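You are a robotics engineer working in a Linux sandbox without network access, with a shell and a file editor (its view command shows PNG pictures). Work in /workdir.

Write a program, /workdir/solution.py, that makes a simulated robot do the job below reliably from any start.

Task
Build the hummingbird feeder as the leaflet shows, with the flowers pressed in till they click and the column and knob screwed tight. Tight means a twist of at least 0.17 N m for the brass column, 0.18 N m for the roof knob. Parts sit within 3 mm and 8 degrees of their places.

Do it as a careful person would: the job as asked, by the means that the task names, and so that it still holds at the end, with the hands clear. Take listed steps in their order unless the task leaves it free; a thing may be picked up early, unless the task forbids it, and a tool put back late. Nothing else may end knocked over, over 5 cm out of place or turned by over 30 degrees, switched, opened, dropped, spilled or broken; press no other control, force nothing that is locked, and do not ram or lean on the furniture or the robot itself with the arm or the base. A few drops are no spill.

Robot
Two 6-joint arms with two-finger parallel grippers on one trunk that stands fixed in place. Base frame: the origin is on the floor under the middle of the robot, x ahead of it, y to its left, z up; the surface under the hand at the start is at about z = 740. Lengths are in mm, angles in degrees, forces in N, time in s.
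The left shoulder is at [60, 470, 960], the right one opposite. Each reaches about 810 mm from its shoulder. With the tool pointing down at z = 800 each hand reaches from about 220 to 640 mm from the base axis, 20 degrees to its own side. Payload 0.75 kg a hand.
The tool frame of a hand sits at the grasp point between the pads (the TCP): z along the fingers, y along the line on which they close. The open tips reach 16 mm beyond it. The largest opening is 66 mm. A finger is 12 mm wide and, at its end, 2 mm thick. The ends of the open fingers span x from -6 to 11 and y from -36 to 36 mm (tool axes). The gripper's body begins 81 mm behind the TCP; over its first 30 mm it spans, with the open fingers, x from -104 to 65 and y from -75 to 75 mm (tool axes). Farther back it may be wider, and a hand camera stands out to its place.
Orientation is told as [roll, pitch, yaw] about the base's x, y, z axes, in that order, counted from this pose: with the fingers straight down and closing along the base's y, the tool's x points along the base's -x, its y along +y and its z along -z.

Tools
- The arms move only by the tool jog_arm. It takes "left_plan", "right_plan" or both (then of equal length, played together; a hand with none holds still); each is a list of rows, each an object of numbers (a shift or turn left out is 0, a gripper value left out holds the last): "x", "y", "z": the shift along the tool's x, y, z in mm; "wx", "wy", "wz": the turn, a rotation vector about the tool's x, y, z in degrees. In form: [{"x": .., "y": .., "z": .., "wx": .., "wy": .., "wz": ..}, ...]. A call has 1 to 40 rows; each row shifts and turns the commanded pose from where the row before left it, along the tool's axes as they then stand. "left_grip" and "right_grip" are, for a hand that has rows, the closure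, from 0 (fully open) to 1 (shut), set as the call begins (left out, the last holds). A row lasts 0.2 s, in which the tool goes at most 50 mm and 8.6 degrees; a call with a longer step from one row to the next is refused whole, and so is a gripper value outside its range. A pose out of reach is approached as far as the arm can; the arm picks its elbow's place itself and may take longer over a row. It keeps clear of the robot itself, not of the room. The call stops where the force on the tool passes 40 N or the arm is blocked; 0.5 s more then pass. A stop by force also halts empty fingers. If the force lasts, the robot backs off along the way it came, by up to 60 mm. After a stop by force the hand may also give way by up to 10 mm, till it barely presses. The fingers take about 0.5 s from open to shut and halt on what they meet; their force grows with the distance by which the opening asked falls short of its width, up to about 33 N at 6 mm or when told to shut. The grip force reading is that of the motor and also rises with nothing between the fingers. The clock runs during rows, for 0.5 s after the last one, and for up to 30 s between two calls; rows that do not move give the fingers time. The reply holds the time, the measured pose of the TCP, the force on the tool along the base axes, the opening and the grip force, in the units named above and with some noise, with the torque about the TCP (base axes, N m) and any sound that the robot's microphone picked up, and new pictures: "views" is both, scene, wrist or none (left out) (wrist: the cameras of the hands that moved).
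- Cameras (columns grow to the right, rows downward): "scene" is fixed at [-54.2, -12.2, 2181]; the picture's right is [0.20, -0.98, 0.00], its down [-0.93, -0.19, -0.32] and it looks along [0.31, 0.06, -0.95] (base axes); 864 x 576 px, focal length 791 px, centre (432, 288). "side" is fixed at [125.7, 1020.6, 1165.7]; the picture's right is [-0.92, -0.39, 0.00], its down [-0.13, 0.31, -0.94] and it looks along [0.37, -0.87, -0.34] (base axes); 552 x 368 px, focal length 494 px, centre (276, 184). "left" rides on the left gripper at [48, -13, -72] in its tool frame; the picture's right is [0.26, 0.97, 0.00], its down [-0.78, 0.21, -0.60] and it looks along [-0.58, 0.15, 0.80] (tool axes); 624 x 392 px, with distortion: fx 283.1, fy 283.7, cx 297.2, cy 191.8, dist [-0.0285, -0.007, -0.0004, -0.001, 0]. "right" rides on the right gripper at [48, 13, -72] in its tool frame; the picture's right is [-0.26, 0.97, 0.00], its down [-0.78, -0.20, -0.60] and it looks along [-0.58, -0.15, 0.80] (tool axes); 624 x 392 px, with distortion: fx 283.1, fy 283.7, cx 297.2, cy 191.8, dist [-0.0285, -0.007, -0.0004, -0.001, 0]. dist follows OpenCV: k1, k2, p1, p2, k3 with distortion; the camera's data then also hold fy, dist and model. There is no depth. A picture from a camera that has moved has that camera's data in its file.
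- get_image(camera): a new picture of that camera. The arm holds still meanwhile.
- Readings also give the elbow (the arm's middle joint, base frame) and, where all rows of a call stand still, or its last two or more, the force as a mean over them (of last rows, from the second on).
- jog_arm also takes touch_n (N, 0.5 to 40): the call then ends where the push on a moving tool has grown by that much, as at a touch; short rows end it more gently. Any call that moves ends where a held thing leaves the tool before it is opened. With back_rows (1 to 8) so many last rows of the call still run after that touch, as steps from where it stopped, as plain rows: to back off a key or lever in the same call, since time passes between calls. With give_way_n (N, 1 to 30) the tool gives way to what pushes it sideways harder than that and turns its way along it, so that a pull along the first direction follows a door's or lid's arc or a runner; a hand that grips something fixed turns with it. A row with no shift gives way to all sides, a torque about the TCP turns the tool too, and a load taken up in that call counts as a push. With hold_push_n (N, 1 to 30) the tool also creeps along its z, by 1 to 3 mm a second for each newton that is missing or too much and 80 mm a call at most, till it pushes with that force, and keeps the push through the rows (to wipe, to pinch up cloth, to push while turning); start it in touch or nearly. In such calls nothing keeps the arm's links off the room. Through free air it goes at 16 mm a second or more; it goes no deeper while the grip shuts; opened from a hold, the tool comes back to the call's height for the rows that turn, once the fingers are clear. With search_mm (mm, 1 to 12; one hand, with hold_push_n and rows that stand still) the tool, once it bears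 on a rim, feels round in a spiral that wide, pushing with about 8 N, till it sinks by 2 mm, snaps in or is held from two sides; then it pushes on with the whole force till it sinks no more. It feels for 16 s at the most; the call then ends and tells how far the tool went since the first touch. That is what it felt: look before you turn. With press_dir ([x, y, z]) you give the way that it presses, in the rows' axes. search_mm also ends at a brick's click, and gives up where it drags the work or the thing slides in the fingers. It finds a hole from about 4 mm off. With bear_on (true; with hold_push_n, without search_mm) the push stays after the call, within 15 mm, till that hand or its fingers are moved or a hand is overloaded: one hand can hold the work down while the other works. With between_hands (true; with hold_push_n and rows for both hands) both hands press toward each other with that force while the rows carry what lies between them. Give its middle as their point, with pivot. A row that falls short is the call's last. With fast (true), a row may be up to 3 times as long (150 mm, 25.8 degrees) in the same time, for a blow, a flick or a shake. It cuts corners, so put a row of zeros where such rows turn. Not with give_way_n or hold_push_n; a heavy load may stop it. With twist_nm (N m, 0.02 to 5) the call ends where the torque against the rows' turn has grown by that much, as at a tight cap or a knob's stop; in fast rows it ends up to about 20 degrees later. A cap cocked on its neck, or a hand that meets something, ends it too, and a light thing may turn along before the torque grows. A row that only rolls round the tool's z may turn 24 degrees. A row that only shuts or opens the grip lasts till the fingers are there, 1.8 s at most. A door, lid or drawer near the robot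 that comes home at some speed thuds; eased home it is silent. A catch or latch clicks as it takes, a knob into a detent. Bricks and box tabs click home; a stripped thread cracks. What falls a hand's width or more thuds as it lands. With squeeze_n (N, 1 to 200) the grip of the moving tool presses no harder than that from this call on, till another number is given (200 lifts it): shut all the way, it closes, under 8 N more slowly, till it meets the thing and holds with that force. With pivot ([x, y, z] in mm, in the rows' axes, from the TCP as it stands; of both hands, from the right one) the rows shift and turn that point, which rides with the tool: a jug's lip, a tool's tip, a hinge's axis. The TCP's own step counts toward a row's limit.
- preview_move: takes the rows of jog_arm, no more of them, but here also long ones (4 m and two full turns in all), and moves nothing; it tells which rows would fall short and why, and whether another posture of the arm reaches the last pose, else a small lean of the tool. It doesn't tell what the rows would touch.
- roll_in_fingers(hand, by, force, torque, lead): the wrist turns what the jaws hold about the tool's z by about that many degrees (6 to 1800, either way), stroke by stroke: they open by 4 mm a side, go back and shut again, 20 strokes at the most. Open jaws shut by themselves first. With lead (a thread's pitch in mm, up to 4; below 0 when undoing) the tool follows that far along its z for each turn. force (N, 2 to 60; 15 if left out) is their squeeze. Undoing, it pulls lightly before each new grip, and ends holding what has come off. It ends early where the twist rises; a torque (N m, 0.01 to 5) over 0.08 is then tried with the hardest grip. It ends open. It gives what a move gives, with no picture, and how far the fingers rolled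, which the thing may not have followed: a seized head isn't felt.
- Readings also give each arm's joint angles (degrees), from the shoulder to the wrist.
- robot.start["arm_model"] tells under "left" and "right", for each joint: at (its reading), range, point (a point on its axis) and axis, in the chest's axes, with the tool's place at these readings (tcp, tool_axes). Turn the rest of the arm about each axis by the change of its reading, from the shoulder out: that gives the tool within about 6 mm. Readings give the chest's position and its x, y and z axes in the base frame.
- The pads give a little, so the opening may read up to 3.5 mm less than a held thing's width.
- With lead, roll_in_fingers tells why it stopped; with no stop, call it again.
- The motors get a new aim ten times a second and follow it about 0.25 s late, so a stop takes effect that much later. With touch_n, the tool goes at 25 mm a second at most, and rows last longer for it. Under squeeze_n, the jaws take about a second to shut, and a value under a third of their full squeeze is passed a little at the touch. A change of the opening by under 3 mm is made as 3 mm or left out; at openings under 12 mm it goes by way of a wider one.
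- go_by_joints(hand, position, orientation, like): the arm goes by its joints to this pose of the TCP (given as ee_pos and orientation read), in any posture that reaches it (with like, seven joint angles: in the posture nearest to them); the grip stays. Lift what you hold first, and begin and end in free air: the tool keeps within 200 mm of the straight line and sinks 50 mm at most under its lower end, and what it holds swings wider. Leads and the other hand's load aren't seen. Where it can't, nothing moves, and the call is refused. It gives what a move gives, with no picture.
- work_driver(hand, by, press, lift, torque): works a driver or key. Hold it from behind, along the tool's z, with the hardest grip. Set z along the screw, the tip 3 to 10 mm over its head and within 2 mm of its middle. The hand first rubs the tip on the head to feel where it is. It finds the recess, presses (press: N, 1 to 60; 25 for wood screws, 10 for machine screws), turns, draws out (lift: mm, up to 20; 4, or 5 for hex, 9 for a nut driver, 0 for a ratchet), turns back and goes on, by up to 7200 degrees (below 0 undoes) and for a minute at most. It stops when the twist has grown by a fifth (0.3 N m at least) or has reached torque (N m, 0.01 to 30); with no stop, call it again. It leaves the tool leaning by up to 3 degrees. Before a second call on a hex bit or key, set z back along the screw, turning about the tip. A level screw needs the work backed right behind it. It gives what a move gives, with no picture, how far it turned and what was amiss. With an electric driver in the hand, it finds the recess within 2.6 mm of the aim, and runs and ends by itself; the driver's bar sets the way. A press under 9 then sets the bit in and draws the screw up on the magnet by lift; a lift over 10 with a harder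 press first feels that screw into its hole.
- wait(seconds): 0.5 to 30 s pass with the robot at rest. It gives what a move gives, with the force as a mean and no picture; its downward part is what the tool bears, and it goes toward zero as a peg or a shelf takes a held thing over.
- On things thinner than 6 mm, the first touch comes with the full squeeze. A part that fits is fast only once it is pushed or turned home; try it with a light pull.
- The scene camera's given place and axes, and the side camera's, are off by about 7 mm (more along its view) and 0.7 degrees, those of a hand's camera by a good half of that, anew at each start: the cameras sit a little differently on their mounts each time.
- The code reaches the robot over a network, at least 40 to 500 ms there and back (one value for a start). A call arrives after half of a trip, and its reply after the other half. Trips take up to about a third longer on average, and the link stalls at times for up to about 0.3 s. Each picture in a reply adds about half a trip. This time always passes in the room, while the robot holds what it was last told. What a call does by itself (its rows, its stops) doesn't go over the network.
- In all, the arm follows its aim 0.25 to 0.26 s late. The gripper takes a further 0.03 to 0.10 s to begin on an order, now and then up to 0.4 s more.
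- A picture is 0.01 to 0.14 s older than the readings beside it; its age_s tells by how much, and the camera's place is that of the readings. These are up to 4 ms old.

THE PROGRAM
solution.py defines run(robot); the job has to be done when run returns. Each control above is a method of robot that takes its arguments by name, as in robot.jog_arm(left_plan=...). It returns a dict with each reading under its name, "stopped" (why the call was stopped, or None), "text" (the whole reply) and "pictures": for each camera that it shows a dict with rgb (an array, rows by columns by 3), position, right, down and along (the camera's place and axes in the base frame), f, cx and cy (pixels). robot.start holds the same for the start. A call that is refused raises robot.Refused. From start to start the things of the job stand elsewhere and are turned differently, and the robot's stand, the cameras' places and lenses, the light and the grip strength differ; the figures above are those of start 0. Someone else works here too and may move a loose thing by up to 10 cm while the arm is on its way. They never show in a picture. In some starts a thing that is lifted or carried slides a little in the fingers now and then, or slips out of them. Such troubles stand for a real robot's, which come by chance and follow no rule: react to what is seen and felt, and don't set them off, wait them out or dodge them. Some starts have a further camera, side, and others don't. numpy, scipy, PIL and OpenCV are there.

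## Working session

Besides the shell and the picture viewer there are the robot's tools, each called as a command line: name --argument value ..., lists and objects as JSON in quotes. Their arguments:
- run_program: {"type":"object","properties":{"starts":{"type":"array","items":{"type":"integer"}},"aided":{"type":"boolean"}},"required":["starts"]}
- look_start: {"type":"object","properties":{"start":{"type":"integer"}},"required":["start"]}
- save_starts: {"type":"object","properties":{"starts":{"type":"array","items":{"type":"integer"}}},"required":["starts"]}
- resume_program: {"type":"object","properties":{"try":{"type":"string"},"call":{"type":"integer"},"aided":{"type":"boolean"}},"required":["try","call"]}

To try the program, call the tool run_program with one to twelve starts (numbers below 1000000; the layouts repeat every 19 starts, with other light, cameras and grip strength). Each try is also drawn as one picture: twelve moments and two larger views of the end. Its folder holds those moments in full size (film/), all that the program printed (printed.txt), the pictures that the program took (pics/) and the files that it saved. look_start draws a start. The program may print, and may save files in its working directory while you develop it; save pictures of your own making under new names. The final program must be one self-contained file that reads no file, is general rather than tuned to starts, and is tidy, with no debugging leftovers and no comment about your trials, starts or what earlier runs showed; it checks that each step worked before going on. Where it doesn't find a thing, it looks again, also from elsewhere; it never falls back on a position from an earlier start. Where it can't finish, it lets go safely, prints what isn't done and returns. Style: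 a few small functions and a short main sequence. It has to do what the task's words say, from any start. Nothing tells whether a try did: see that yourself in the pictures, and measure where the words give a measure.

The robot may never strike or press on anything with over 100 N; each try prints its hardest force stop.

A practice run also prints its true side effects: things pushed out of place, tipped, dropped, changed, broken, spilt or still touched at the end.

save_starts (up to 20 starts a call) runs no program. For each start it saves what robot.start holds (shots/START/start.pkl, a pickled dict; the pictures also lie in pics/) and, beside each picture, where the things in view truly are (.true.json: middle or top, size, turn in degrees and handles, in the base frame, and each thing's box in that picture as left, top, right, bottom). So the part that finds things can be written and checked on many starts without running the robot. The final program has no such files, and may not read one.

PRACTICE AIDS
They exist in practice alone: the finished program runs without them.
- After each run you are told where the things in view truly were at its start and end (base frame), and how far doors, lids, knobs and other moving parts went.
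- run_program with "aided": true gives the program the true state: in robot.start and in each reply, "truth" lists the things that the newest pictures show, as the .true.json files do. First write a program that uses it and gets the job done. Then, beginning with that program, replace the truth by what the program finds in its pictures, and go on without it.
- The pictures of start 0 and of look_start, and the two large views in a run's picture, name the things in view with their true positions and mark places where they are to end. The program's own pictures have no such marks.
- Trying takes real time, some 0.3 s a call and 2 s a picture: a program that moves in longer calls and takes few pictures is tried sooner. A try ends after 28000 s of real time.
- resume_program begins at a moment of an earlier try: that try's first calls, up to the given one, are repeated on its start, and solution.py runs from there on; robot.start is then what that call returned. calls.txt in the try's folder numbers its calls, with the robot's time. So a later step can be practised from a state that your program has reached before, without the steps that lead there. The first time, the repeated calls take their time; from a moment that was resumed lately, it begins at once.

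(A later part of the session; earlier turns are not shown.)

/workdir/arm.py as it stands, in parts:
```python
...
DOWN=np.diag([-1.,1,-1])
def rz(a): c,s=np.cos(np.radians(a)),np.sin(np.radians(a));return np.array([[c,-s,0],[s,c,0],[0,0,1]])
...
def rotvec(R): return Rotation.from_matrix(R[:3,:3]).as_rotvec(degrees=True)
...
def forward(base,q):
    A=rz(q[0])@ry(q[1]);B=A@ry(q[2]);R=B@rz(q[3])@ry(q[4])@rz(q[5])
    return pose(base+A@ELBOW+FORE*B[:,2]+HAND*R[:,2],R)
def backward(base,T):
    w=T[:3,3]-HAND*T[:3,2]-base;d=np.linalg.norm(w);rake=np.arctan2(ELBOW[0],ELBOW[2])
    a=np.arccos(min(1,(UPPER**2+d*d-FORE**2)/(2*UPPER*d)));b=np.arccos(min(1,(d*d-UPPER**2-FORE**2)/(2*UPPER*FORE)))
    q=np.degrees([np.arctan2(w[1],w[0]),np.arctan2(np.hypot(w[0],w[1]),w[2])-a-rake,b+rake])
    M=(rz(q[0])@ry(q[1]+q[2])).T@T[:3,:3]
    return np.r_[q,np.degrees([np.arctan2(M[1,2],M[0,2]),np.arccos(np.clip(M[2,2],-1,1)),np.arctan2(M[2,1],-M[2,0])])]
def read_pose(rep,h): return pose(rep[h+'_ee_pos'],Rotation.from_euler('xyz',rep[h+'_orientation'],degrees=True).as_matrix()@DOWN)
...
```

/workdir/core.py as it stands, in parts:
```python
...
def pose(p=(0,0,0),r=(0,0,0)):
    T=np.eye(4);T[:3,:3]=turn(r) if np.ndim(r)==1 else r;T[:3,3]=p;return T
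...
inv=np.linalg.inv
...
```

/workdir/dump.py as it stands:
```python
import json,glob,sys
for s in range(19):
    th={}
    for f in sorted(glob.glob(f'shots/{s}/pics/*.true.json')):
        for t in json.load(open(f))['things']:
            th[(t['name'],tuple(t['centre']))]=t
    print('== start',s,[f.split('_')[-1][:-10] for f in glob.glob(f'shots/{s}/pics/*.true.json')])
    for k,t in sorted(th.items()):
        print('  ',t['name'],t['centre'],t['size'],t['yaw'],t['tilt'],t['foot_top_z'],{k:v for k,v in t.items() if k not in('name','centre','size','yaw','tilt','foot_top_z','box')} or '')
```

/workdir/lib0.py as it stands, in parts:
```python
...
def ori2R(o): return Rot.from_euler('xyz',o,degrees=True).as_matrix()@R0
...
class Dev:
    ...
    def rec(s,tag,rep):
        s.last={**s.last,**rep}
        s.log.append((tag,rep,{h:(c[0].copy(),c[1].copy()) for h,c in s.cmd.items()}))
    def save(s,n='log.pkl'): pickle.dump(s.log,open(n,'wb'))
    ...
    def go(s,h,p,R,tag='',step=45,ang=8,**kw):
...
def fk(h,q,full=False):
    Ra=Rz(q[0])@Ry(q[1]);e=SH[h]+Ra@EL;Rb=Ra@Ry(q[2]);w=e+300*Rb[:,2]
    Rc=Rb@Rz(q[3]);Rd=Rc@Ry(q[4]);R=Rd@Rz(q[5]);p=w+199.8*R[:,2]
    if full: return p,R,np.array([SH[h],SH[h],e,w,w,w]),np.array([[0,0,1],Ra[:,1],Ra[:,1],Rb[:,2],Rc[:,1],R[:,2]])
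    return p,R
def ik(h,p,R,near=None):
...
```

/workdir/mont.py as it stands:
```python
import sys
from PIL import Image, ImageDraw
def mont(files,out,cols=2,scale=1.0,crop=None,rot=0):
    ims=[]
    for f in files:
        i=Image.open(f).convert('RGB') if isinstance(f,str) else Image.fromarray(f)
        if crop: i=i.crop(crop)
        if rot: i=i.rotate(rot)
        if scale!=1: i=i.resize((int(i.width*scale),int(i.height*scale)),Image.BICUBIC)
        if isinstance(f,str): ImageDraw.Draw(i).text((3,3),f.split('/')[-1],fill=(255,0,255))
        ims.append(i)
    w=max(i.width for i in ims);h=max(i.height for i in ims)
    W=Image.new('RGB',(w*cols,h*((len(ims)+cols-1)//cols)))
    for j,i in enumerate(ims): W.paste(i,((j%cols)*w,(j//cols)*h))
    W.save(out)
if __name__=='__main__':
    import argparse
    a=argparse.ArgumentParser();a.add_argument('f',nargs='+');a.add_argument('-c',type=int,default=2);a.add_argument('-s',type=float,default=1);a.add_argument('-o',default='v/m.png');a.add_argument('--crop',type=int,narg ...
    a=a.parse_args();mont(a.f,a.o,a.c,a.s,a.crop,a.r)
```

View /workdir/v/leaf.png

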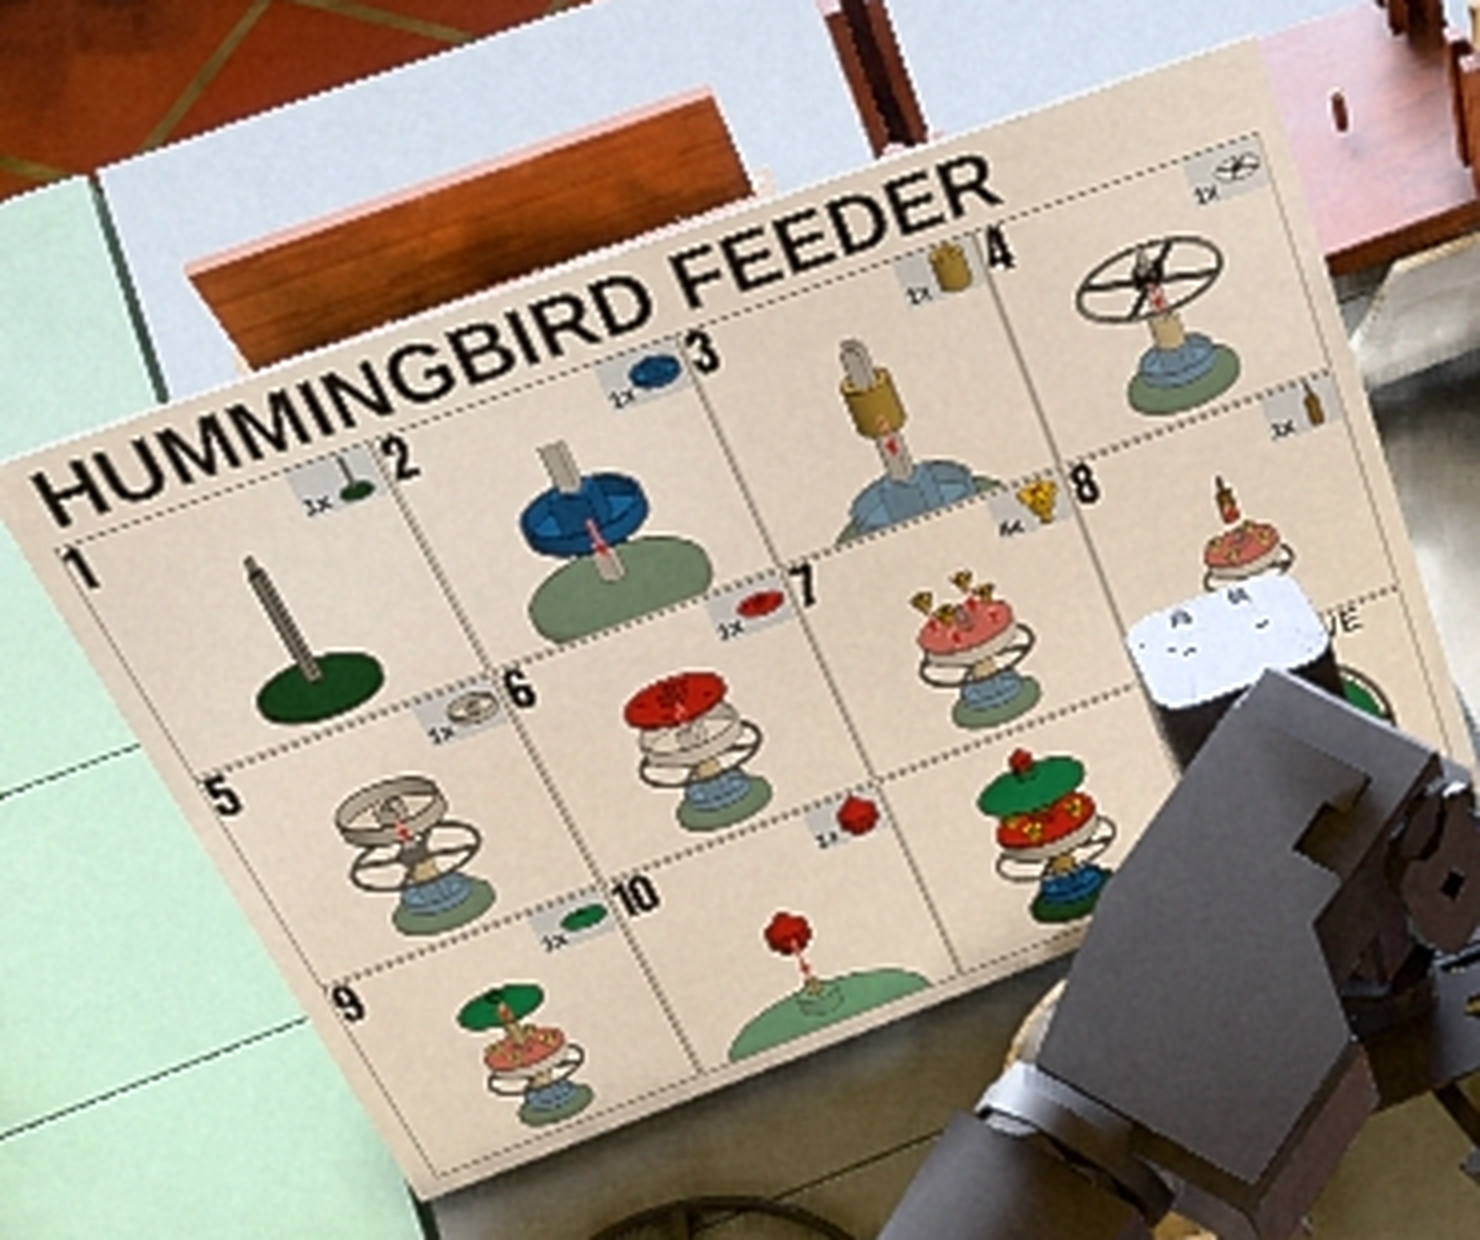

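```bash
cd /workdir && python3 mont.py runs/003_start0/pics/0{05_left,10_left,14_left,17_right,18_right,19_right}.png -c 2 -s 1.2 -o v/m.png
```

```text
(no output)
```

View /workdir/v/m.png

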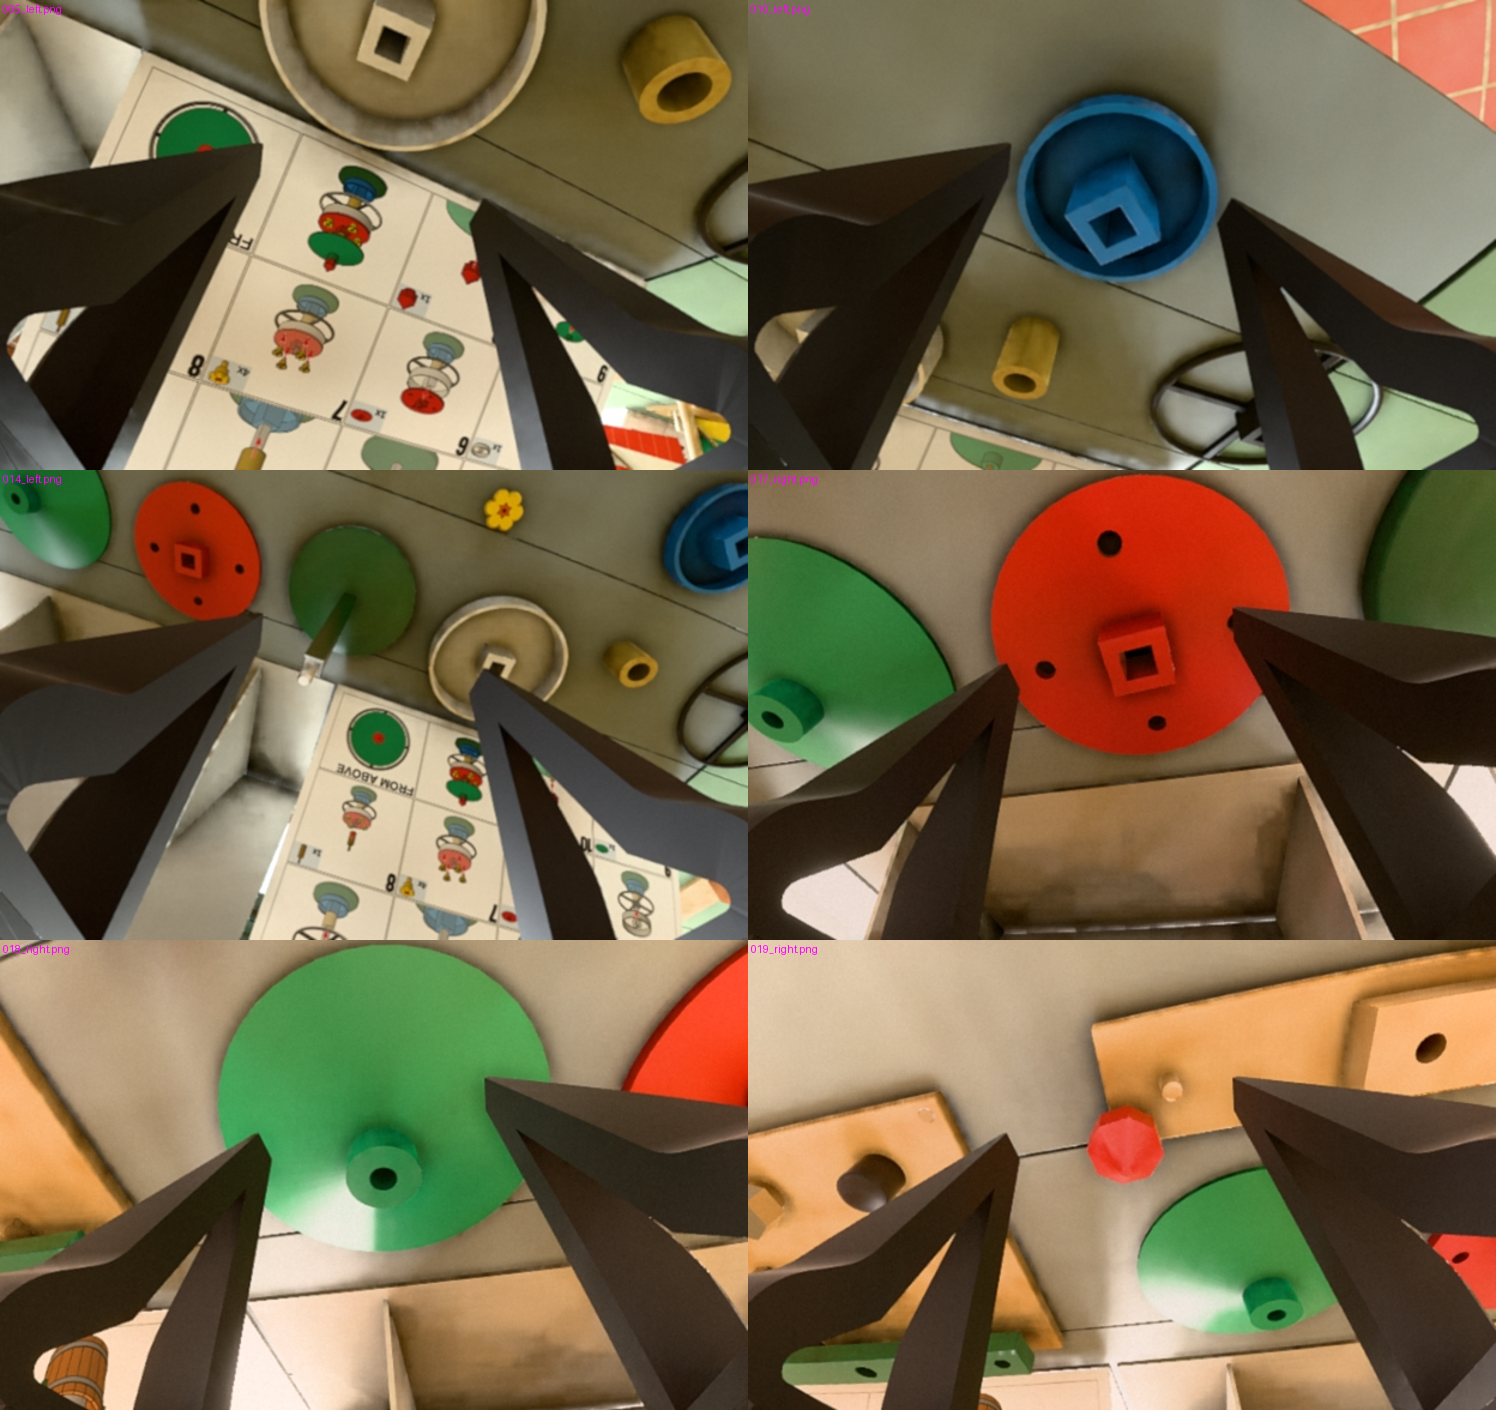

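```bash
cd /workdir && cat > t1.py <<'E'
from arm import *
import pickle
np.set_printoptions(precision=2,suppress=True,linewidth=200)
L=pickle.load(open('runs/005_start0/log.pkl','rb'))
sh=np.array([60,-470,960.])
n=0
for t,r,c in L:
    if t=='stepright':
        qc=backward(sh,pose(*c['right']));q=backward(sh,read_pose(r,'right'))
        if n==0:q0=qc
        if n<61:print(n,(qc-q0)[0].round(2),q-q0)
        n+=1
print(L[5][1]['text'])
E
python3 t1.py; python3 dump.py | grep -E "start|column|knob|foot" | awk '{printf "%s ", $0; if (NR%4==0) print ""}' | sed 's/\[[0-9.]*, [0-9.]*, [0-9.]*\] -*[0-9.]* [0-9]* \[[0-9., ]*\]//g; s/\[.s[a-z, '"'"']*\]//; s/  */ /g' | cut -c1-200
```

```text
0 0.0 [-0.1  -0.97  1.31 -0.11 -0.61  0.31]
1 0.25 [ 0.07 -0.52  1.01  0.11 -0.22  0.16]
2 0.5 [ 0.24 -0.45  1.06  0.36  0.    0.31]
3 0.75 [ 0.67 -0.12  0.98  0.5   0.34  0.73]
4 1.0 [0.85 0.22 0.94 0.73 0.81 0.89]
5 1.25 [1.12 0.48 1.24 0.92 0.93 1.14]
6 1.5 [1.36 0.86 1.31 1.17 1.26 1.45]
7 1.75 [1.56 1.32 1.24 1.36 1.75 1.63]
8 2.0 [1.81 1.52 1.49 1.66 1.94 1.85]
9 2.25 [2.08 1.73 1.95 1.83 2.08 2.08]
10 2.5 [2.29 1.77 2.76 2.08 2.21 2.24]
11 2.25 [2.32 1.8  2.8  2.03 2.28 2.27]
12 2.0 [2.18 1.86 1.92 1.86 2.3  2.07]
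13 1.75 [1.86 1.89 1.69 1.66 2.13 1.78]
14 1.5 [1.55 1.91 1.41 1.45 1.73 1.49]
15 1.25 [1.32 1.87 1.36 1.27 1.46 1.28]
16 1.0 [1.1  1.89 0.47 1.16 1.61 1.09]
17 0.75 [0.97 1.88 0.45 0.67 1.3  0.89]
18 0.5 [0.88 1.8  0.51 0.6  0.9  0.81]
19 0.25 [0.54 1.77 0.51 0.26 0.43 0.5 ]
20 0.0 [ 0.17  1.78  0.42  0.01 -0.04  0.05]
21 -0.25 [-0.13  1.7  -0.05 -0.04 -0.13 -0.23]
22 -0.5 [-0.29  1.11 -0.04 -0.37 -0.92 -0.36]
23 -0.75 [-0.57  0.84 -0.19 -0.61 -0.85 -0.62]
24 -1.0 [-0.8   0.74 -0.75 -0.9  -0.93 -0.82]
25 -1.25 [-1.02  0.75 -1.29 -1.02 -1.   -1.13]
26 -1.5 [-1.22  0.58 -1.63 -1.54 -1.05 -1.4 ]
27 -1.75 [-1.51  0.13 -1.57 -1.75 -1.54 -1.67]
28 -2.0 [-1.73 -0.21 -1.91 -1.92 -1.64 -1.88]
29 -2.25 [-2.02 -0.31 -2.75 -2.23 -1.67 -2.16]
30 -2.5 [-2.38 -0.33 -3.4  -2.34 -1.71 -2.53]
31 -2.25 [-2.39 -0.37 -3.27 -2.34 -1.79 -2.54]
32 -2.0 [-2.25 -0.47 -2.6  -2.1  -1.92 -2.31]
33 -1.75 [-1.93 -0.4  -2.19 -1.98 -1.37 -1.98]
34 -1.5 [-1.8  -0.48 -2.06 -1.6  -1.25 -1.89]
35 -1.25 [-1.52 -0.39 -2.22 -1.55 -0.98 -1.63]
36 -1.0 [-1.33 -0.43 -1.79 -0.94 -0.84 -1.38]
37 -0.75 [-0.98 -0.47 -1.39 -0.91 -0.79 -1.03]
38 -0.5 [-0.77 -0.48 -0.9  -0.61 -0.74 -0.83]
39 -0.25 [-0.49 -0.38 -0.16 -0.35 -0.62 -0.57]
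40 0.0 [-0.2  -0.35 -0.18 -0.11 -0.28 -0.29]
41 0.25 [-0.11 -0.2  -0.02  0.13  0.27 -0.12]
42 0.5 [ 0.21 -0.05  0.74  0.51  0.29  0.17]
43 0.75 [0.35 0.12 0.88 0.74 0.53 0.29]
44 1.0 [0.85 0.31 0.95 0.82 0.68 0.79]
45 1.25 [1.11 0.7  1.11 1.   1.02 1.03]
46 1.25 [1.13 0.75 1.11 1.04 1.07 1.04]
47 1.25 [1.17 0.69 1.32 1.04 0.93 1.08]
48 1.25 [1.2  0.76 1.25 0.99 1.05 1.11]
49 1.3 [1.18 0.72 1.48 1.03 0.95 1.08]
50 1.35 [1.22 0.75 1.45 1.24 1.18 1.21]
51 1.4 [1.23 0.73 1.54 1.24 1.13 1.23]
52 1.45 [1.27 0.86 1.72 1.27 1.12 1.25]
53 1.5 [1.3  0.98 1.69 1.47 1.49 1.27]
54 1.55 [1.38 1.   1.64 1.48 1.51 1.34]
55 1.6 [1.49 1.2  1.5  1.44 1.59 1.46]
56 1.65 [1.5  1.27 1.41 1.48 1.69 1.47]
57 1.7 [1.53 1.25 1.47 1.49 1.65 1.59]
58 0.0 [ 0.26  1.23 -0.7   0.11  1.04  0.34]
59 0.0 [ 0.22  1.23 -0.88  0.03  1.05  0.41]
60 0.0 [ 0.19  1.15 -0.82  0.09  0.93  0.38]
clock: 6.0
left_ee_pos: [332.9, 121.0, 1011.7]
left_orientation: [0.5, 0.4, -0.1]
left_wrist_force: [-0.8, 1.7, -1.2]
left_moment: [-0.11, -0.05, 0.01]
left_width: 65.9
left_finger_force: 0.0
left_joint angles: [52.0, 17.3, 0.0, 76.0, 0.0, 87.4, 51.9]
left_elbow: [150.1, 354.9, 1229.0]
right_ee_pos: [370.8, -59.2, 946.0]
right_orientation: [0.0, 1.3, 29.9]
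right_wrist_force: [-1.5, -1.3, 1.5]
right_moment: [0.1, -0.12, 0.0]
right_width: 65.9
right_finger_force: 0.1
right_joint angles: [52.7, 34.9, 0.0, 60.1, 0.5, 86.2, 22.7]
right_elbow: [193.8, -294.9, 1171.8]
right joints allow a turn about the tool's z of: [150.0, -190.0]
chest position: [-0.1, 0.2, 960.2]
chest axes: [[1.0, 0.0, 0.0], [0.0, 1.0, 0.0], [0.0, 0.0, 1.0]]
== start 0 brass column [346.0, -154.0, 751.0] feeder foot [535.0, 43.0, 824.0] roof knob [436.0, -325.0, 763.0] 
== start 1 brass column [297.0, -251.0, 751.0] feeder foot [457.0, 11.0, 824.0] roof knob [354.0, -75.0, 755.0] 
== start 2 brass column [360.0, -217.0, 752.0] feeder foot [519.0, 43.0, 824.0] roof knob [375.0, -368.0, 755.0] 
== start 3 brass column [332.0, -276.0, 751.0] feeder foot [425.0, 57.0, 824.0] roof knob [419.0, -258.0, 763.0] 
== start 4 brass column [326.0, -164.0, 751.0] feeder foot [537.0, 67.0, 824.0] roof knob [507.0, -360.0, 755.0] 
== start 5 brass column [290.0, -317.0, 751.0] feeder foot [434.0, -41.0, 824.0] roof knob [304.0, -10.0, 755.0] 
== start 6 brass column [388.0, -88.0, 751.0] feeder foot [489.0, 13.0, 824.0] roof knob [301.0, -225.0, 755.0] 
== start 7 brass column [312.0, -232.0, 752.0] feeder foot [445.0, 58.0, 824.0] roof knob [492.0, -375.0, 755.0] 
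== start 8 brass column [350.0, -313.0, 751.0] feeder foot [511.0, 51.0, 824.0] roof knob [440.0, -278.0, 763.0] 
== start 9 brass column [332.0, -508.0, 751.0] feeder foot [469.0, -82.0, 824.0] roof knob [325.0, -52.0, 755.0] 
== start 10 brass column [404.0, -403.0, 751.0] feeder foot [382.0, 4.0, 824.0] roof knob [359.0, -142.0, 755.0] 
== start 11 brass column [415.0, -518.0, 751.0] feeder foot [478.0, -79.0, 824.0] roof knob [313.0, -322.0, 755.0] 
== start 12 brass column [347.0, -9.0, 751.0] feeder foot [508.0, 54.0, 824.0] roof knob [369.0, -139.0, 755.0] 
== start 13 brass column [328.0, -99.0, 751.0] feeder foot [445.0, 67.0, 824.0] roof knob [316.0, -414.0, 755.0] 
== start 14 brass column [384.0, -436.0, 757.0] feeder foot [463.0, 15.0, 824.0] roof knob [296.0, -382.0, 755.0] 
== start 15 brass column [370.0, -273.0, 751.0] feeder foot [520.0, -48.0, 824.0] roof knob [340.0, -350.0, 755.0] 
== start 16 brass column [426.0, -210.0, 751.0] feeder foot [479.0, 1.0, 824.0] roof knob [309.0, -303.0, 755.0] 
== start 17 brass column [440.0, -455.0, 759.0] feeder foot [516.0, -93.0, 824.0] roof knob [351.0, -75.0, 755.0] 
== start 18 brass column [276.0, -233.0, 751.0] feeder foot [481.0, -4.0, 824.0] roof knob [284.0, -51.0, 755.0] 
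```

```bash
cd /workdir && cat > solution.py <<'E'
import sys
sys.path.insert(0,'/workdir')
from lib0 import *
def run(robot):
    d=Dev(robot);h='left'
    d.go(h,[360,60,930],[0,0,0],'pre')
    r=robot.preview_move(left_plan=[{}]);print(r.keys(),r['text'])
    r=robot.preview_move(left_plan=[{'x':-400}]);print(r['text'])
    for i in range(15): d.rec('wait',robot.wait(seconds=.5))
    for i in range(15): d.rec('zero',robot.jog_arm(left_plan=[{}]))
    p=np.array([360,60,930.]);R=ori2R([0,0,0])
    for i in range(30): d.go(h,p-[0,0,1.*i],R,'down',still=0)
    for i in range(30): d.go(h,p-[0,0,30-1.*i],R,'up',still=0)
    for i in range(12): d.go(h,p-[0,0,5.*i],R,'down5',still=0)
    q0=ik(h,p,R)
    for j in range(6):
        for a in list(np.arange(0,3,.2))+list(np.arange(3,-.1,-.2)):
            d.go(h,*fk(h,q0+np.radians(a)*np.eye(6)[j]),'j%d'%j,still=0)
    r=robot.go_by_joints(hand=h,position=[360,60,930],orientation=[0,0,0]);print(r['text'][:300]);d.rec('gbj',r)
    d.save()
E
```

```text
(no output)
```

run_program --starts '[0]' --aided true

```text
start 0: the program ran to its end; ended at 317 s after 292 calls; force stops 0; side effects: none; picture: runs/006_start0/film.png
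truly, at the start (base frame, mm): feeder foot middle [535.0, 43.0, 824.0], turned -90.0 degrees; ant moat middle [390.0, 308.0, 757.0], turned -125.0 degrees; bamboo spacer middle [503.0, 305.0, 757.0], turned 70.0 degrees; perch ring middle [500.0, 472.0, 750.0], turned 92.0 degrees; nectar basin middle [546.0, 194.0, 754.0], turned -86.0 degrees; feeder cover middle [549.0, -109.0, 750.0], turned -86.0 degrees; feeder roof middle [538.0, -267.0, 757.0], turned -90.0 degrees; feeder flower middle [363.0, -202.0, 753.0], turned 90.0 degrees; feeder flower middle [428.0, 136.0, 753.0], turned 38.0 degrees; feeder flower middle [327.0, -88.0, 753.0], turned -63.0 degrees; feeder flower middle [404.0, 34.0, 753.0], turned -102.0 degrees; brass column middle [346.0, -154.0, 751.0], turned -180.0 degrees; roof knob middle [436.0, -325.0, 763.0], turned 165.0 degrees; shaft cap middle [435.0, -441.0, 758.0], turned -90.0 degrees; crab trap leaflet middle [731.0, -157.0, 873.0], turned 90.0 degrees
truly, at the end (base frame, mm): feeder foot middle [535.0, 43.0, 824.0], turned -90.0 degrees; ant moat middle [390.0, 308.0, 757.0], turned -125.0 degrees; bamboo spacer middle [503.0, 305.0, 757.0], turned 70.0 degrees; perch ring middle [500.0, 472.0, 750.0], turned 92.0 degrees; nectar basin middle [546.0, 194.0, 754.0], turned -86.0 degrees; feeder cover middle [549.0, -109.0, 750.0], turned -86.0 degrees; feeder roof middle [538.0, -267.0, 757.0], turned -90.0 degrees; feeder flower middle [363.0, -202.0, 753.0], turned 90.0 degrees; feeder flower middle [428.0, 136.0, 753.0], turned 38.0 degrees; feeder flower middle [327.0, -88.0, 753.0], turned -63.0 degrees; feeder flower middle [404.0, 34.0, 753.0], turned -102.0 degrees; brass column middle [346.0, -154.0, 751.0],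 turned -180.0 degrees; roof knob middle [436.0, -325.0, 763.0], turned 165.0 degrees; shaft cap middle [435.0, -441.0, 758.0], turned -90.0 degrees; hummingbird feeder leaflet middle [729.0, 267.0, 873.0], turned -90.0 degrees; crab trap leaflet middle [731.0, -157.0, 873.0], turned 90.0 degrees
dict_keys(['stopped', 'text', 'every row is in reach', 'truth', 'pictures']) every row is in reach
left hand would fall short: row 1 (row 1: the arm is stretched; short by 288.0 mm and 0.0 degrees; no clear posture reaches the last pose from here)
clock: 316.6
left_ee_pos: [360.0, 61.4, 925.2]
left_orientation: [0.5, 0.3, 0.2]
left_wrist_force: [0.3, -1.0, 2.6]
left_moment: [0.12, 0.05, 0.02]
left_width: 65.9
left_finger_force: 0.0
left_joint angles: [53.7, 33.1, 0.0, 67.3, 0.0, 80.2, 53.9]
left_elbow: [186.0, 298.0, 1179.0]
right_ee_pos: [33
```

```bash
cd /workdir && cat > t1.py <<'E'
from arm import *
import pickle
np.set_printoptions(precision=2,suppress=True,linewidth=250)
L=pickle.load(open('runs/006_start0/log.pkl','rb'))
sh=np.array([60,470,960.])
def S(tag): return [(pose(*c['left']),read_pose(r,'left')) for t,r,c in L if t==tag]
for tag in('wait','zero','down','up','down5'):
    s=S(tag);E=np.array([b[:3,3]-a[:3,3] for a,b in s]);print(tag)
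    for k in range(3):print('  ',' '.join('%5.1f'%e for e in E[:,k]))
for j in range(6):
    s=S('j%d'%j);E=np.array([backward(sh,b)-backward(sh,a) for a,b in s]);print('j',j,' '.join('%4.1f'%e for e in E[:,j]),' others sd',np.diff(E,axis=0).std(0))
E
python3 t1.py
```

```text
wait
     0.2   0.3   0.4   0.4   0.4   0.4   0.4   0.4   0.4   0.2   0.2   0.2   0.2   0.2   0.2
     2.4   2.0   1.8   1.6   1.3   1.2   1.0   0.9   0.8   0.8   0.7   0.7   0.6   0.5   0.5
     2.6   2.5   2.5   2.5   2.4   2.3   2.2   2.1   2.0   2.0   1.9   1.8   1.7   1.6   1.5
zero
     0.3   0.3   0.3   0.3   0.3   0.2   0.2   0.2   0.2   0.2   0.2   0.2   0.2   0.2   0.3
     0.6   0.6   0.6   0.6   0.5   0.5   0.2   0.2   0.2   0.1   0.1   0.1   0.1   0.1   0.2
     1.5   1.4   1.3   1.2   1.1   1.0   0.8   0.8   0.7   0.6   0.5   0.4   0.3   0.3   0.1
down
     0.3   0.3   0.3   0.5   0.6   0.8   0.5   0.9   1.1   1.2   0.9   0.9   0.7   0.6   0.7   0.9   1.4   1.2   1.1   1.0   1.0   1.6   1.4   1.4   1.3   1.7   1.6   1.7   1.9   1.8
     0.2   0.2   0.1  -0.1  -0.4  -0.7  -0.2  -0.4  -0.7  -1.1  -0.8  -0.6  -0.5  -0.4  -0.5  -0.7  -1.2  -0.8  -0.7  -0.5  -0.5  -1.1  -0.9  -0.5  -0.5  -1.3  -1.1  -1.3  -1.6  -1.4
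     0.0   0.9   1.9   2.7   3.6   4.3   3.8   4.0   4.7   5.5   5.6   6.2   5.8   6.4   6.3   6.9   7.1   7.2   6.8   6.5   7.3   7.3   7.1   6.2   6.8   7.1   7.6   6.8   6.9   7.0
up
     1.4   1.3   1.2   1.0   0.8   0.6   0.2   0.0  -0.2  -0.5  -0.4  -0.6  -0.2  -0.6  -0.8  -0.7  -0.7  -0.8  -0.8  -0.5  -0.3  -0.4  -0.7  -1.0  -1.0  -1.3  -1.3  -0.7  -0.7  -0.7
    -0.9  -0.9  -0.9  -0.8  -0.6  -0.4   0.2   0.5   0.7   0.7   0.7   0.8   0.7   1.2   1.1   1.0   1.0   1.4   1.4   0.9   0.7   0.8   1.3   1.7   1.7   1.9   2.0   1.1   1.0   0.9
     6.7   5.4   4.2   2.8   1.8   0.7   0.0  -0.8  -1.7  -2.4  -3.2  -3.5  -3.2  -4.0  -4.6  -5.3  -6.1  -6.8  -7.5  -6.5  -6.7  -7.4  -8.4  -9.1  -8.8  -9.2  -9.8  -8.5  -9.0  -8.5
down5
    -0.4   0.2   0.2   1.1   0.4   1.0   1.2   1.2   1.1   1.7   1.7   1.4
     0.6  -0.3  -0.3  -1.3  -0.6  -1.3  -1.5  -1.3  -1.2  -1.5  -1.8  -1.2
    -8.2  -3.6  -1.2   1.6   2.1   5.2   7.3   8.2   7.6   7.5   7.1   6.3
j 0  0.1  0.1 -0.1 -0.2 -0.2 -0.1 -0.2 -0.3 -0.2 -0.3 -0.3 -0.3 -0.3 -0.4 -0.1 -0.2  0.0  0.2  0.0  0.2  0.1  0.1  0.0 -0.0  0.1  0.1  0.0  0.0 -0.1  0.0  0.2  others sd [0.1  0.04 0.16 0.08 0.15 0.09]
j 1  0.7  0.6  0.3  0.0 -0.1 -0.3 -0.5 -0.7 -0.8 -0.8 -0.6 -0.8 -0.9 -0.6 -0.7 -0.9 -0.6 -0.4 -0.1  0.0  0.3  0.5  0.6  0.9  1.1  1.3  1.4  1.6  1.7  1.9  1.9  others sd [0.03 0.19 0.15 0.06 0.22 0.04]
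j 2 -0.3 -0.4 -0.5 -0.3 -0.6 -0.6 -0.6 -0.3 -0.0 -0.2 -0.4 -0.5 -0.5 -0.3 -0.4 -0.2 -0.0 -0.2 -0.2 -0.2 -0.2 -0.1 -0.0 -0.3  0.0  0.2  0.3  0.3  0.2  0.1  0.1  others sd [0.02 0.04 0.17 0.05 0.16 0.04]
j 3 -0.0 -0.2  0.1 -0.1 -0.4  0.1 -0.1 -0.3  0.2 -0.0 -0.2 -0.1 -0.2 -0.2 -0.2 -0.2 -0.0  0.1  0.2  0.3  0.2  0.3  0.5  0.5 -0.0  0.2  0.4  0.6  0.0  0.2  0.4  others sd [0.02 0.04 0.1  0.24 0.09 0.04]
j 4  0.2 -0.1 -0.0 -0.2  0.5  0.3  0.1 -0.3  0.2  0.0 -0.2 -0.1 -0.3 -0.0 -0.2 -0.3 -0.1  0.1  0.4  0.2  0.3  0.7  0.9  0.6  0.4  0.6  0.2  0.4  0.6  0.5  0.3  others sd [0.02 0.04 0.14 0.12 0.26 0.04]
j 5  0.2 -0.1 -0.2 -0.0 -0.2 -0.1 -0.3 -0.1  0.1 -0.1 -0.3 -0.1 -0.3 -0.3 -0.2 -0.0  0.2  0.0  0.2  0.4  0.4  0.3  0.3  0.6  0.5  0.4  0.2  0.4  0.2  0.3  0.4  others sd [0.01 0.02 0.04 0.03 0.04 0.17]
```

```bash
cd /workdir && cat > solution.py <<'E'
import sys,pickle
sys.path.insert(0,'/workdir')
from arm import *
np.set_printoptions(precision=2,suppress=True,linewidth=250)
DEAD=np.array([.22,1.1,.3,.25,.3,.25]);FINE=np.array([.04,.06,.06,.15,.1,.3])
KEYS=('x','y','z','wx','wy','wz')
class A:
    def __init__(s,robot,h):
        s.r=robot;s.h=h;s.sh=np.array([60,470 if h=='left' else -470,960.]);s.q=backward(s.sh,read_pose(robot.start,h));s.aim=s.q.copy();s.slack=np.zeros(6);s.log=[]
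    def send(s,aim,still=0,n=1):
        n=max(n,int(np.ceil(np.abs(aim-s.aim).max()/3)));T=[forward(s.sh,q) for q in np.linspace(s.aim,aim,n+1)]
        rows=[dict(zip(KEYS,map(float,[*D[:3,3],*rotvec(D)]))) for D in(inv(a)@b for a,b in zip(T,T[1:]))]+[{}]*still
        rep=s.r.jog_arm(**{s.h+'_plan':rows});q=backward(s.sh,read_pose(rep,s.h))
        s.slack=np.clip(s.slack+aim-s.aim-(q-s.q),-DEAD,DEAD);s.q=q;s.aim=aim;s.log.append((aim,q))
    def step(s,T,k,gain=1,**kw):
        goal=backward(s.sh,T);err=goal-s.q;want=k*DEAD*np.tanh(err/FINE)
        lead=np.where((np.abs(err)>FINE)&(s.slack*np.sign(err)>np.abs(want)),0,want-s.slack)
        s.send(s.aim+gain*err+lead,**kw);E=forward(s.sh,s.q)
        return np.r_[E[:3,3]-T[:3,3],rotvec(E[:3,:3]@T[:3,:3].T)]
def run(robot):
    a=A(robot,'left');rng=np.random.default_rng(0)
    for k,gain,kw in((0,.7,{}),(.5,.7,{}),(.8,.7,{}),(.8,.7,dict(n=3)),(.5,1,{})):
        E=[];F=[]
        for t in range(5):
            T=pose([360+rng.uniform(-30,20),60+rng.uniform(-20,30),985],rz(rng.uniform(-60,30))@DOWN)
            a.step(pose([0,0,0])@pose(rng.uniform(-20,20,3)+[-10,10,20])@T,k)
            a.step(T,k)
            E.append([a.step(T,k,gain,**kw) for i in range(8)])
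            F.append([a.step(pose([0,0,-2.*i])@T,k,1,**kw) for i in range(1,9)])
        print(k,gain,kw)
        for E in(np.array(E),np.array(F)):
            print('  xy',np.sqrt((E[...,:2]**2).sum(2).mean(0)),'z',np.sqrt((E[...,2]**2).mean(0)).round(1),'rot',np.sqrt((E[:,3:,3:]**2).mean((0,1))))
    pickle.dump(a.log,open('log.pkl','wb'))
E
```

```text
(no output)
```

run_program --starts '[0,3]' --aided true

```text
start 0: the program ran to its end; ended at 592 s after 450 calls; force stops 0; side effects: none; picture: runs/007_start0/film.png
truly, at the start (base frame, mm): feeder foot middle [535.0, 43.0, 824.0], turned -90.0 degrees; ant moat middle [390.0, 308.0, 757.0], turned -125.0 degrees; bamboo spacer middle [503.0, 305.0, 757.0], turned 70.0 degrees; perch ring middle [500.0, 472.0, 750.0], turned 92.0 degrees; nectar basin middle [546.0, 194.0, 754.0], turned -86.0 degrees; feeder cover middle [549.0, -109.0, 750.0], turned -86.0 degrees; feeder roof middle [538.0, -267.0, 757.0], turned -90.0 degrees; feeder flower middle [363.0, -202.0, 753.0], turned 90.0 degrees; feeder flower middle [428.0, 136.0, 753.0], turned 38.0 degrees; feeder flower middle [327.0, -88.0, 753.0], turned -63.0 degrees; feeder flower middle [404.0, 34.0, 753.0], turned -102.0 degrees; brass column middle [346.0, -154.0, 751.0], turned -180.0 degrees; roof knob middle [436.0, -325.0, 763.0], turned 165.0 degrees; shaft cap middle [435.0, -441.0, 758.0], turned -90.0 degrees; crab trap leaflet middle [731.0, -157.0, 873.0], turned 90.0 degrees
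truly, at the end (base frame, mm): feeder foot middle [535.0, 43.0, 824.0], turned -90.0 degrees; ant moat middle [390.0, 308.0, 757.0], turned -125.0 degrees; bamboo spacer middle [503.0, 305.0, 757.0], turned 70.0 degrees; perch ring middle [500.0, 472.0, 750.0], turned 92.0 degrees; nectar basin middle [546.0, 194.0, 754.0], turned -86.0 degrees; feeder cover middle [549.0, -109.0, 750.0], turned -86.0 degrees; feeder roof middle [538.0, -267.0, 757.0], turned -90.0 degrees; feeder flower middle [363.0, -202.0, 753.0], turned 90.0 degrees; feeder flower middle [428.0, 136.0, 753.0], turned 38.0 degrees; feeder flower middle [327.0, -88.0, 753.0], turned -63.0 degrees; feeder flower middle [404.0, 34.0, 753.0], turned -102.0 degrees; brass column middle [346.0, -154.0, 751.0], turned -180.0 degrees; roof knob middle [436.0, -325.0, 763.0], turned 165.0 degrees; shaft cap middle [435.0, -441.0, 758.0], turned -90.0 degrees; hummingbird feeder leaflet middle [729.0, 267.0, 873.0], turned -90.0 degrees; crab trap leaflet middle [731.0, -157.0, 873.0], turned 90.0 degrees
0 0.7 {}
  xy [1.12 1.1  1.11 1.14 0.92 0.77 0.7  0.62] z [2.1 1.  1.2 2.  2.3 2.7 2.1 1.7] rot [0.24 0.17 0.1 ]
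  xy [0.81 0.44 0.78 0.67 0.55 0.65 0.42 0.68] z [0.9 1.5 0.4 0.9 1.4 1.2 1.1 3.1] rot [0.14 0.1  0.11]
0.5 0.7 {}
  xy [1.34 0.89 0.83 0.99 1.17 1.08 1.04 0.86] z [1.2 1.2 1.1 1.2 1.9 1.9 2.5 2.7] rot [0.22 0.12 0.14]
  xy [1.27 0.85 0.59 0.66 0.67 0.76 0.78 0.5 ] z [1.9 0.9 1.6 2.6 1.4 1.5 2.6 1. ] rot [0.17 0.13 0.07]
0.8 0.7 {}
  xy [0.98 0.74 1.05 0.67 0.9  0.94 0.68 0.42] z [0.9 0.8 0.6 1.  0.7 0.8 1.1 1.1] rot [0.13 0.12 0.1 ]
  xy [0.3  0.78 0.55 0.81 0.57 0.81 0.51 0.9 ] z [1.5 0.9 0.9 2.1 1.7 0.7 1.2 1.3] rot [0.15 0.11 0.1 ]
0.8 0.7 {'n': 3}
  xy [0.97 1.03 0.84 0.83 0.66 0.49 0.96 0.64] z [0.7 0.5 0.5 1.6 1.8 1.5 1.6 2.1] rot [0.16 0.14 0.17]
  xy [0.63 0.91 0.7  0.88 1.03 0.59 0.75 0.75] z [2.2 1.4 1.9 1.2 2.1 1.3 0.4 0.7] rot [0.16 0.13 0.12]
0.5 1 {}
  xy [1.15 1.49 1.23 0.54 0.6  0.93 0.98 0.58] z [1.3 2.5 2.5 2.9 2.  1.8 0.9 1.7] rot [0.19 0.15 0.12]
  xy [1.06 0.91 0.63 0.87 0.45 0.74 0.86 0.92] z [1.7 1.4 1.3 2.7 1.8 0.7 1.3 1.1] rot [0.18 0.16 0.13]

start 3: the program ran to its end; ended at 470 s after 450 calls; force stops 0; side effects: none; picture: runs/007_start3/film.png
truly, at the start (base frame, mm): feeder foot middle [425.0, 57.0, 824.0], turned -87.0 degrees; ant moat middle [381.0, 239.0, 757.0], turned -67.0 degrees; bamboo spacer middle [353.0, -84.0, 757.0], turned 77.0 degrees; perch ring middle [528.0, 377.0, 750.0], turned -90.0 degrees; nectar basin middle [522.0, 209.0, 754.0], turned -83.0 degrees; feeder cover middle [552.0, -99.0, 750.0], turned -88.0 degrees; feeder roof middle [546.0, -260.0, 757.0], turned -87.0 degrees; feeder flower middle [513.0, -367.0, 753.0], turned 158.0 degrees; feeder flower middle [334.0, -147.0, 753.0], turned -100.0 degrees; feeder flower middle [532.0, 35.0, 753.0], turned 90.0 degrees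; feeder flower middle [382.0, -152.0, 749.0], turned -48.0 degrees; brass column middle [332.0, -276.0, 751.0], turned -179.0 degrees; roof knob middle [419.0, -258.0, 763.0], turned -79.0 degrees; shaft cap middle [435.0, -441.0, 758.0], turned -90.0 degrees
truly, at the end (base frame, mm): feeder foot middle [425.0, 57.0, 824.0], turned -87.0 degrees; ant moat middle [381.0, 239.0, 757.0], turned -67.0 degrees; bamboo spacer middle [353.0, -84.0, 757.0], turned 77.0 degrees; perch ring middle [528.0, 377.0, 750.0], turned -90.0 degrees; nectar basin middle [522.0, 209.0, 754.0], turned -83.0 degrees; feeder cover middle [552.0, -99.0, 750.0], turned -88.0 degrees; feeder roof middle [546.0, -260.0, 757.0], turned -87.0 degrees; feeder flower middle [513.0, -367.0, 753.0], turned 158.0 degrees; feeder flower middle [334.0, -147.0, 753.0], turned -100.0 degrees; feeder flower middle [532.0, 35.0, 753.0], turned 90.0 degrees; feeder flower middle [382.0, -152.0, 749.0], turned -48.0 degrees; brass column middle [332.0, -276.0, 751.0], turned -179.0 degrees; roof knob middle [419.0, -258.0, 763.0], turned -79.0 degrees; shaft cap middle [435.0, -441.0, 758.0], turned -90.0 degrees; hummingbird feeder leaflet middle [729.0, 267.0, 873.0], turned -90.0 degrees
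0 0.7 {}
  xy [1.14 0.93 0.99 0.83 0.75 0.84 0.74 0.9 ] z [3.  2.5 1.6 1.8 2.3 2.2 1.5 1.4] rot [0.2  0.15 0.15]
  xy [0.82 0.83 0.73 0.77 0.5  0.53 1.18 0.79] z [1.8 1.8 0.7 1.6 2.1 1.1 0.9 2.4] rot [0.18 0.15 0.14]
0.5 0.7 {}
  xy [1.01 0.85 1.46 0.96 0.93 0.75 1.18 1.05] z [1.7 1.5 1.1 1.1 1.2 1.9 1.5 1.3] rot [0.23 0.17 0.11]
  xy [0.46 1.21 1.01 0.5  0.72 1.12 0.58 0.52] z [1.4 2.8 2.3 1.  1.7 1.5 1.2 2.2] rot [0.24 0.13 0.1 ]
0.8 0.7 {}
  xy [1.75 1.46 0.74 0.56 1.05 0.41 0.45 1.11] z [1.7 1.3 0.9 1.7 1.1 0.9 1.  0.7] rot [0.13 0.15 0.08]
  xy [1.31 1.6  0.55 0.72 0.49 0.29 0.71 0.38] z [2.3 2.  0.8 1.1 1.1 1.  0.6 0.8] rot [0.15 0.1  0.09]
0.8 0.7 {'n': 3}
  xy [1.08 1.07 1.31 1.27 0.81 0.67 0.58 0.43] z [2.  2.1 1.9 1.9 1.3 0.6 0.9 1.1] rot [0.17 0.13 0.15]
  xy [0.74 1.2  0.63 1.34 0.84 0.78 0.78 0.77] z [1.9 1.9 1.6 0.7 1.2 1.  1.3 1.6] rot [0.22 0.16 0.1 ]
0.5 1 {}
  xy [1.35 1.18 1.5  0.93 0.91 0.72 1.02 1.1 ] z [1.5 2.1 1.4 1.5 1.2 1.4 1.5 0.7] rot [0.17 0.16 0.14]
  xy [1.   0.88 0.53 0.73 0.88 1.31 0.92 0.6 ] z [1.8 1.5 0.8 0.9 1.1 1.8 1.7 1.2] rot [0.15 0.11 0.13]
```

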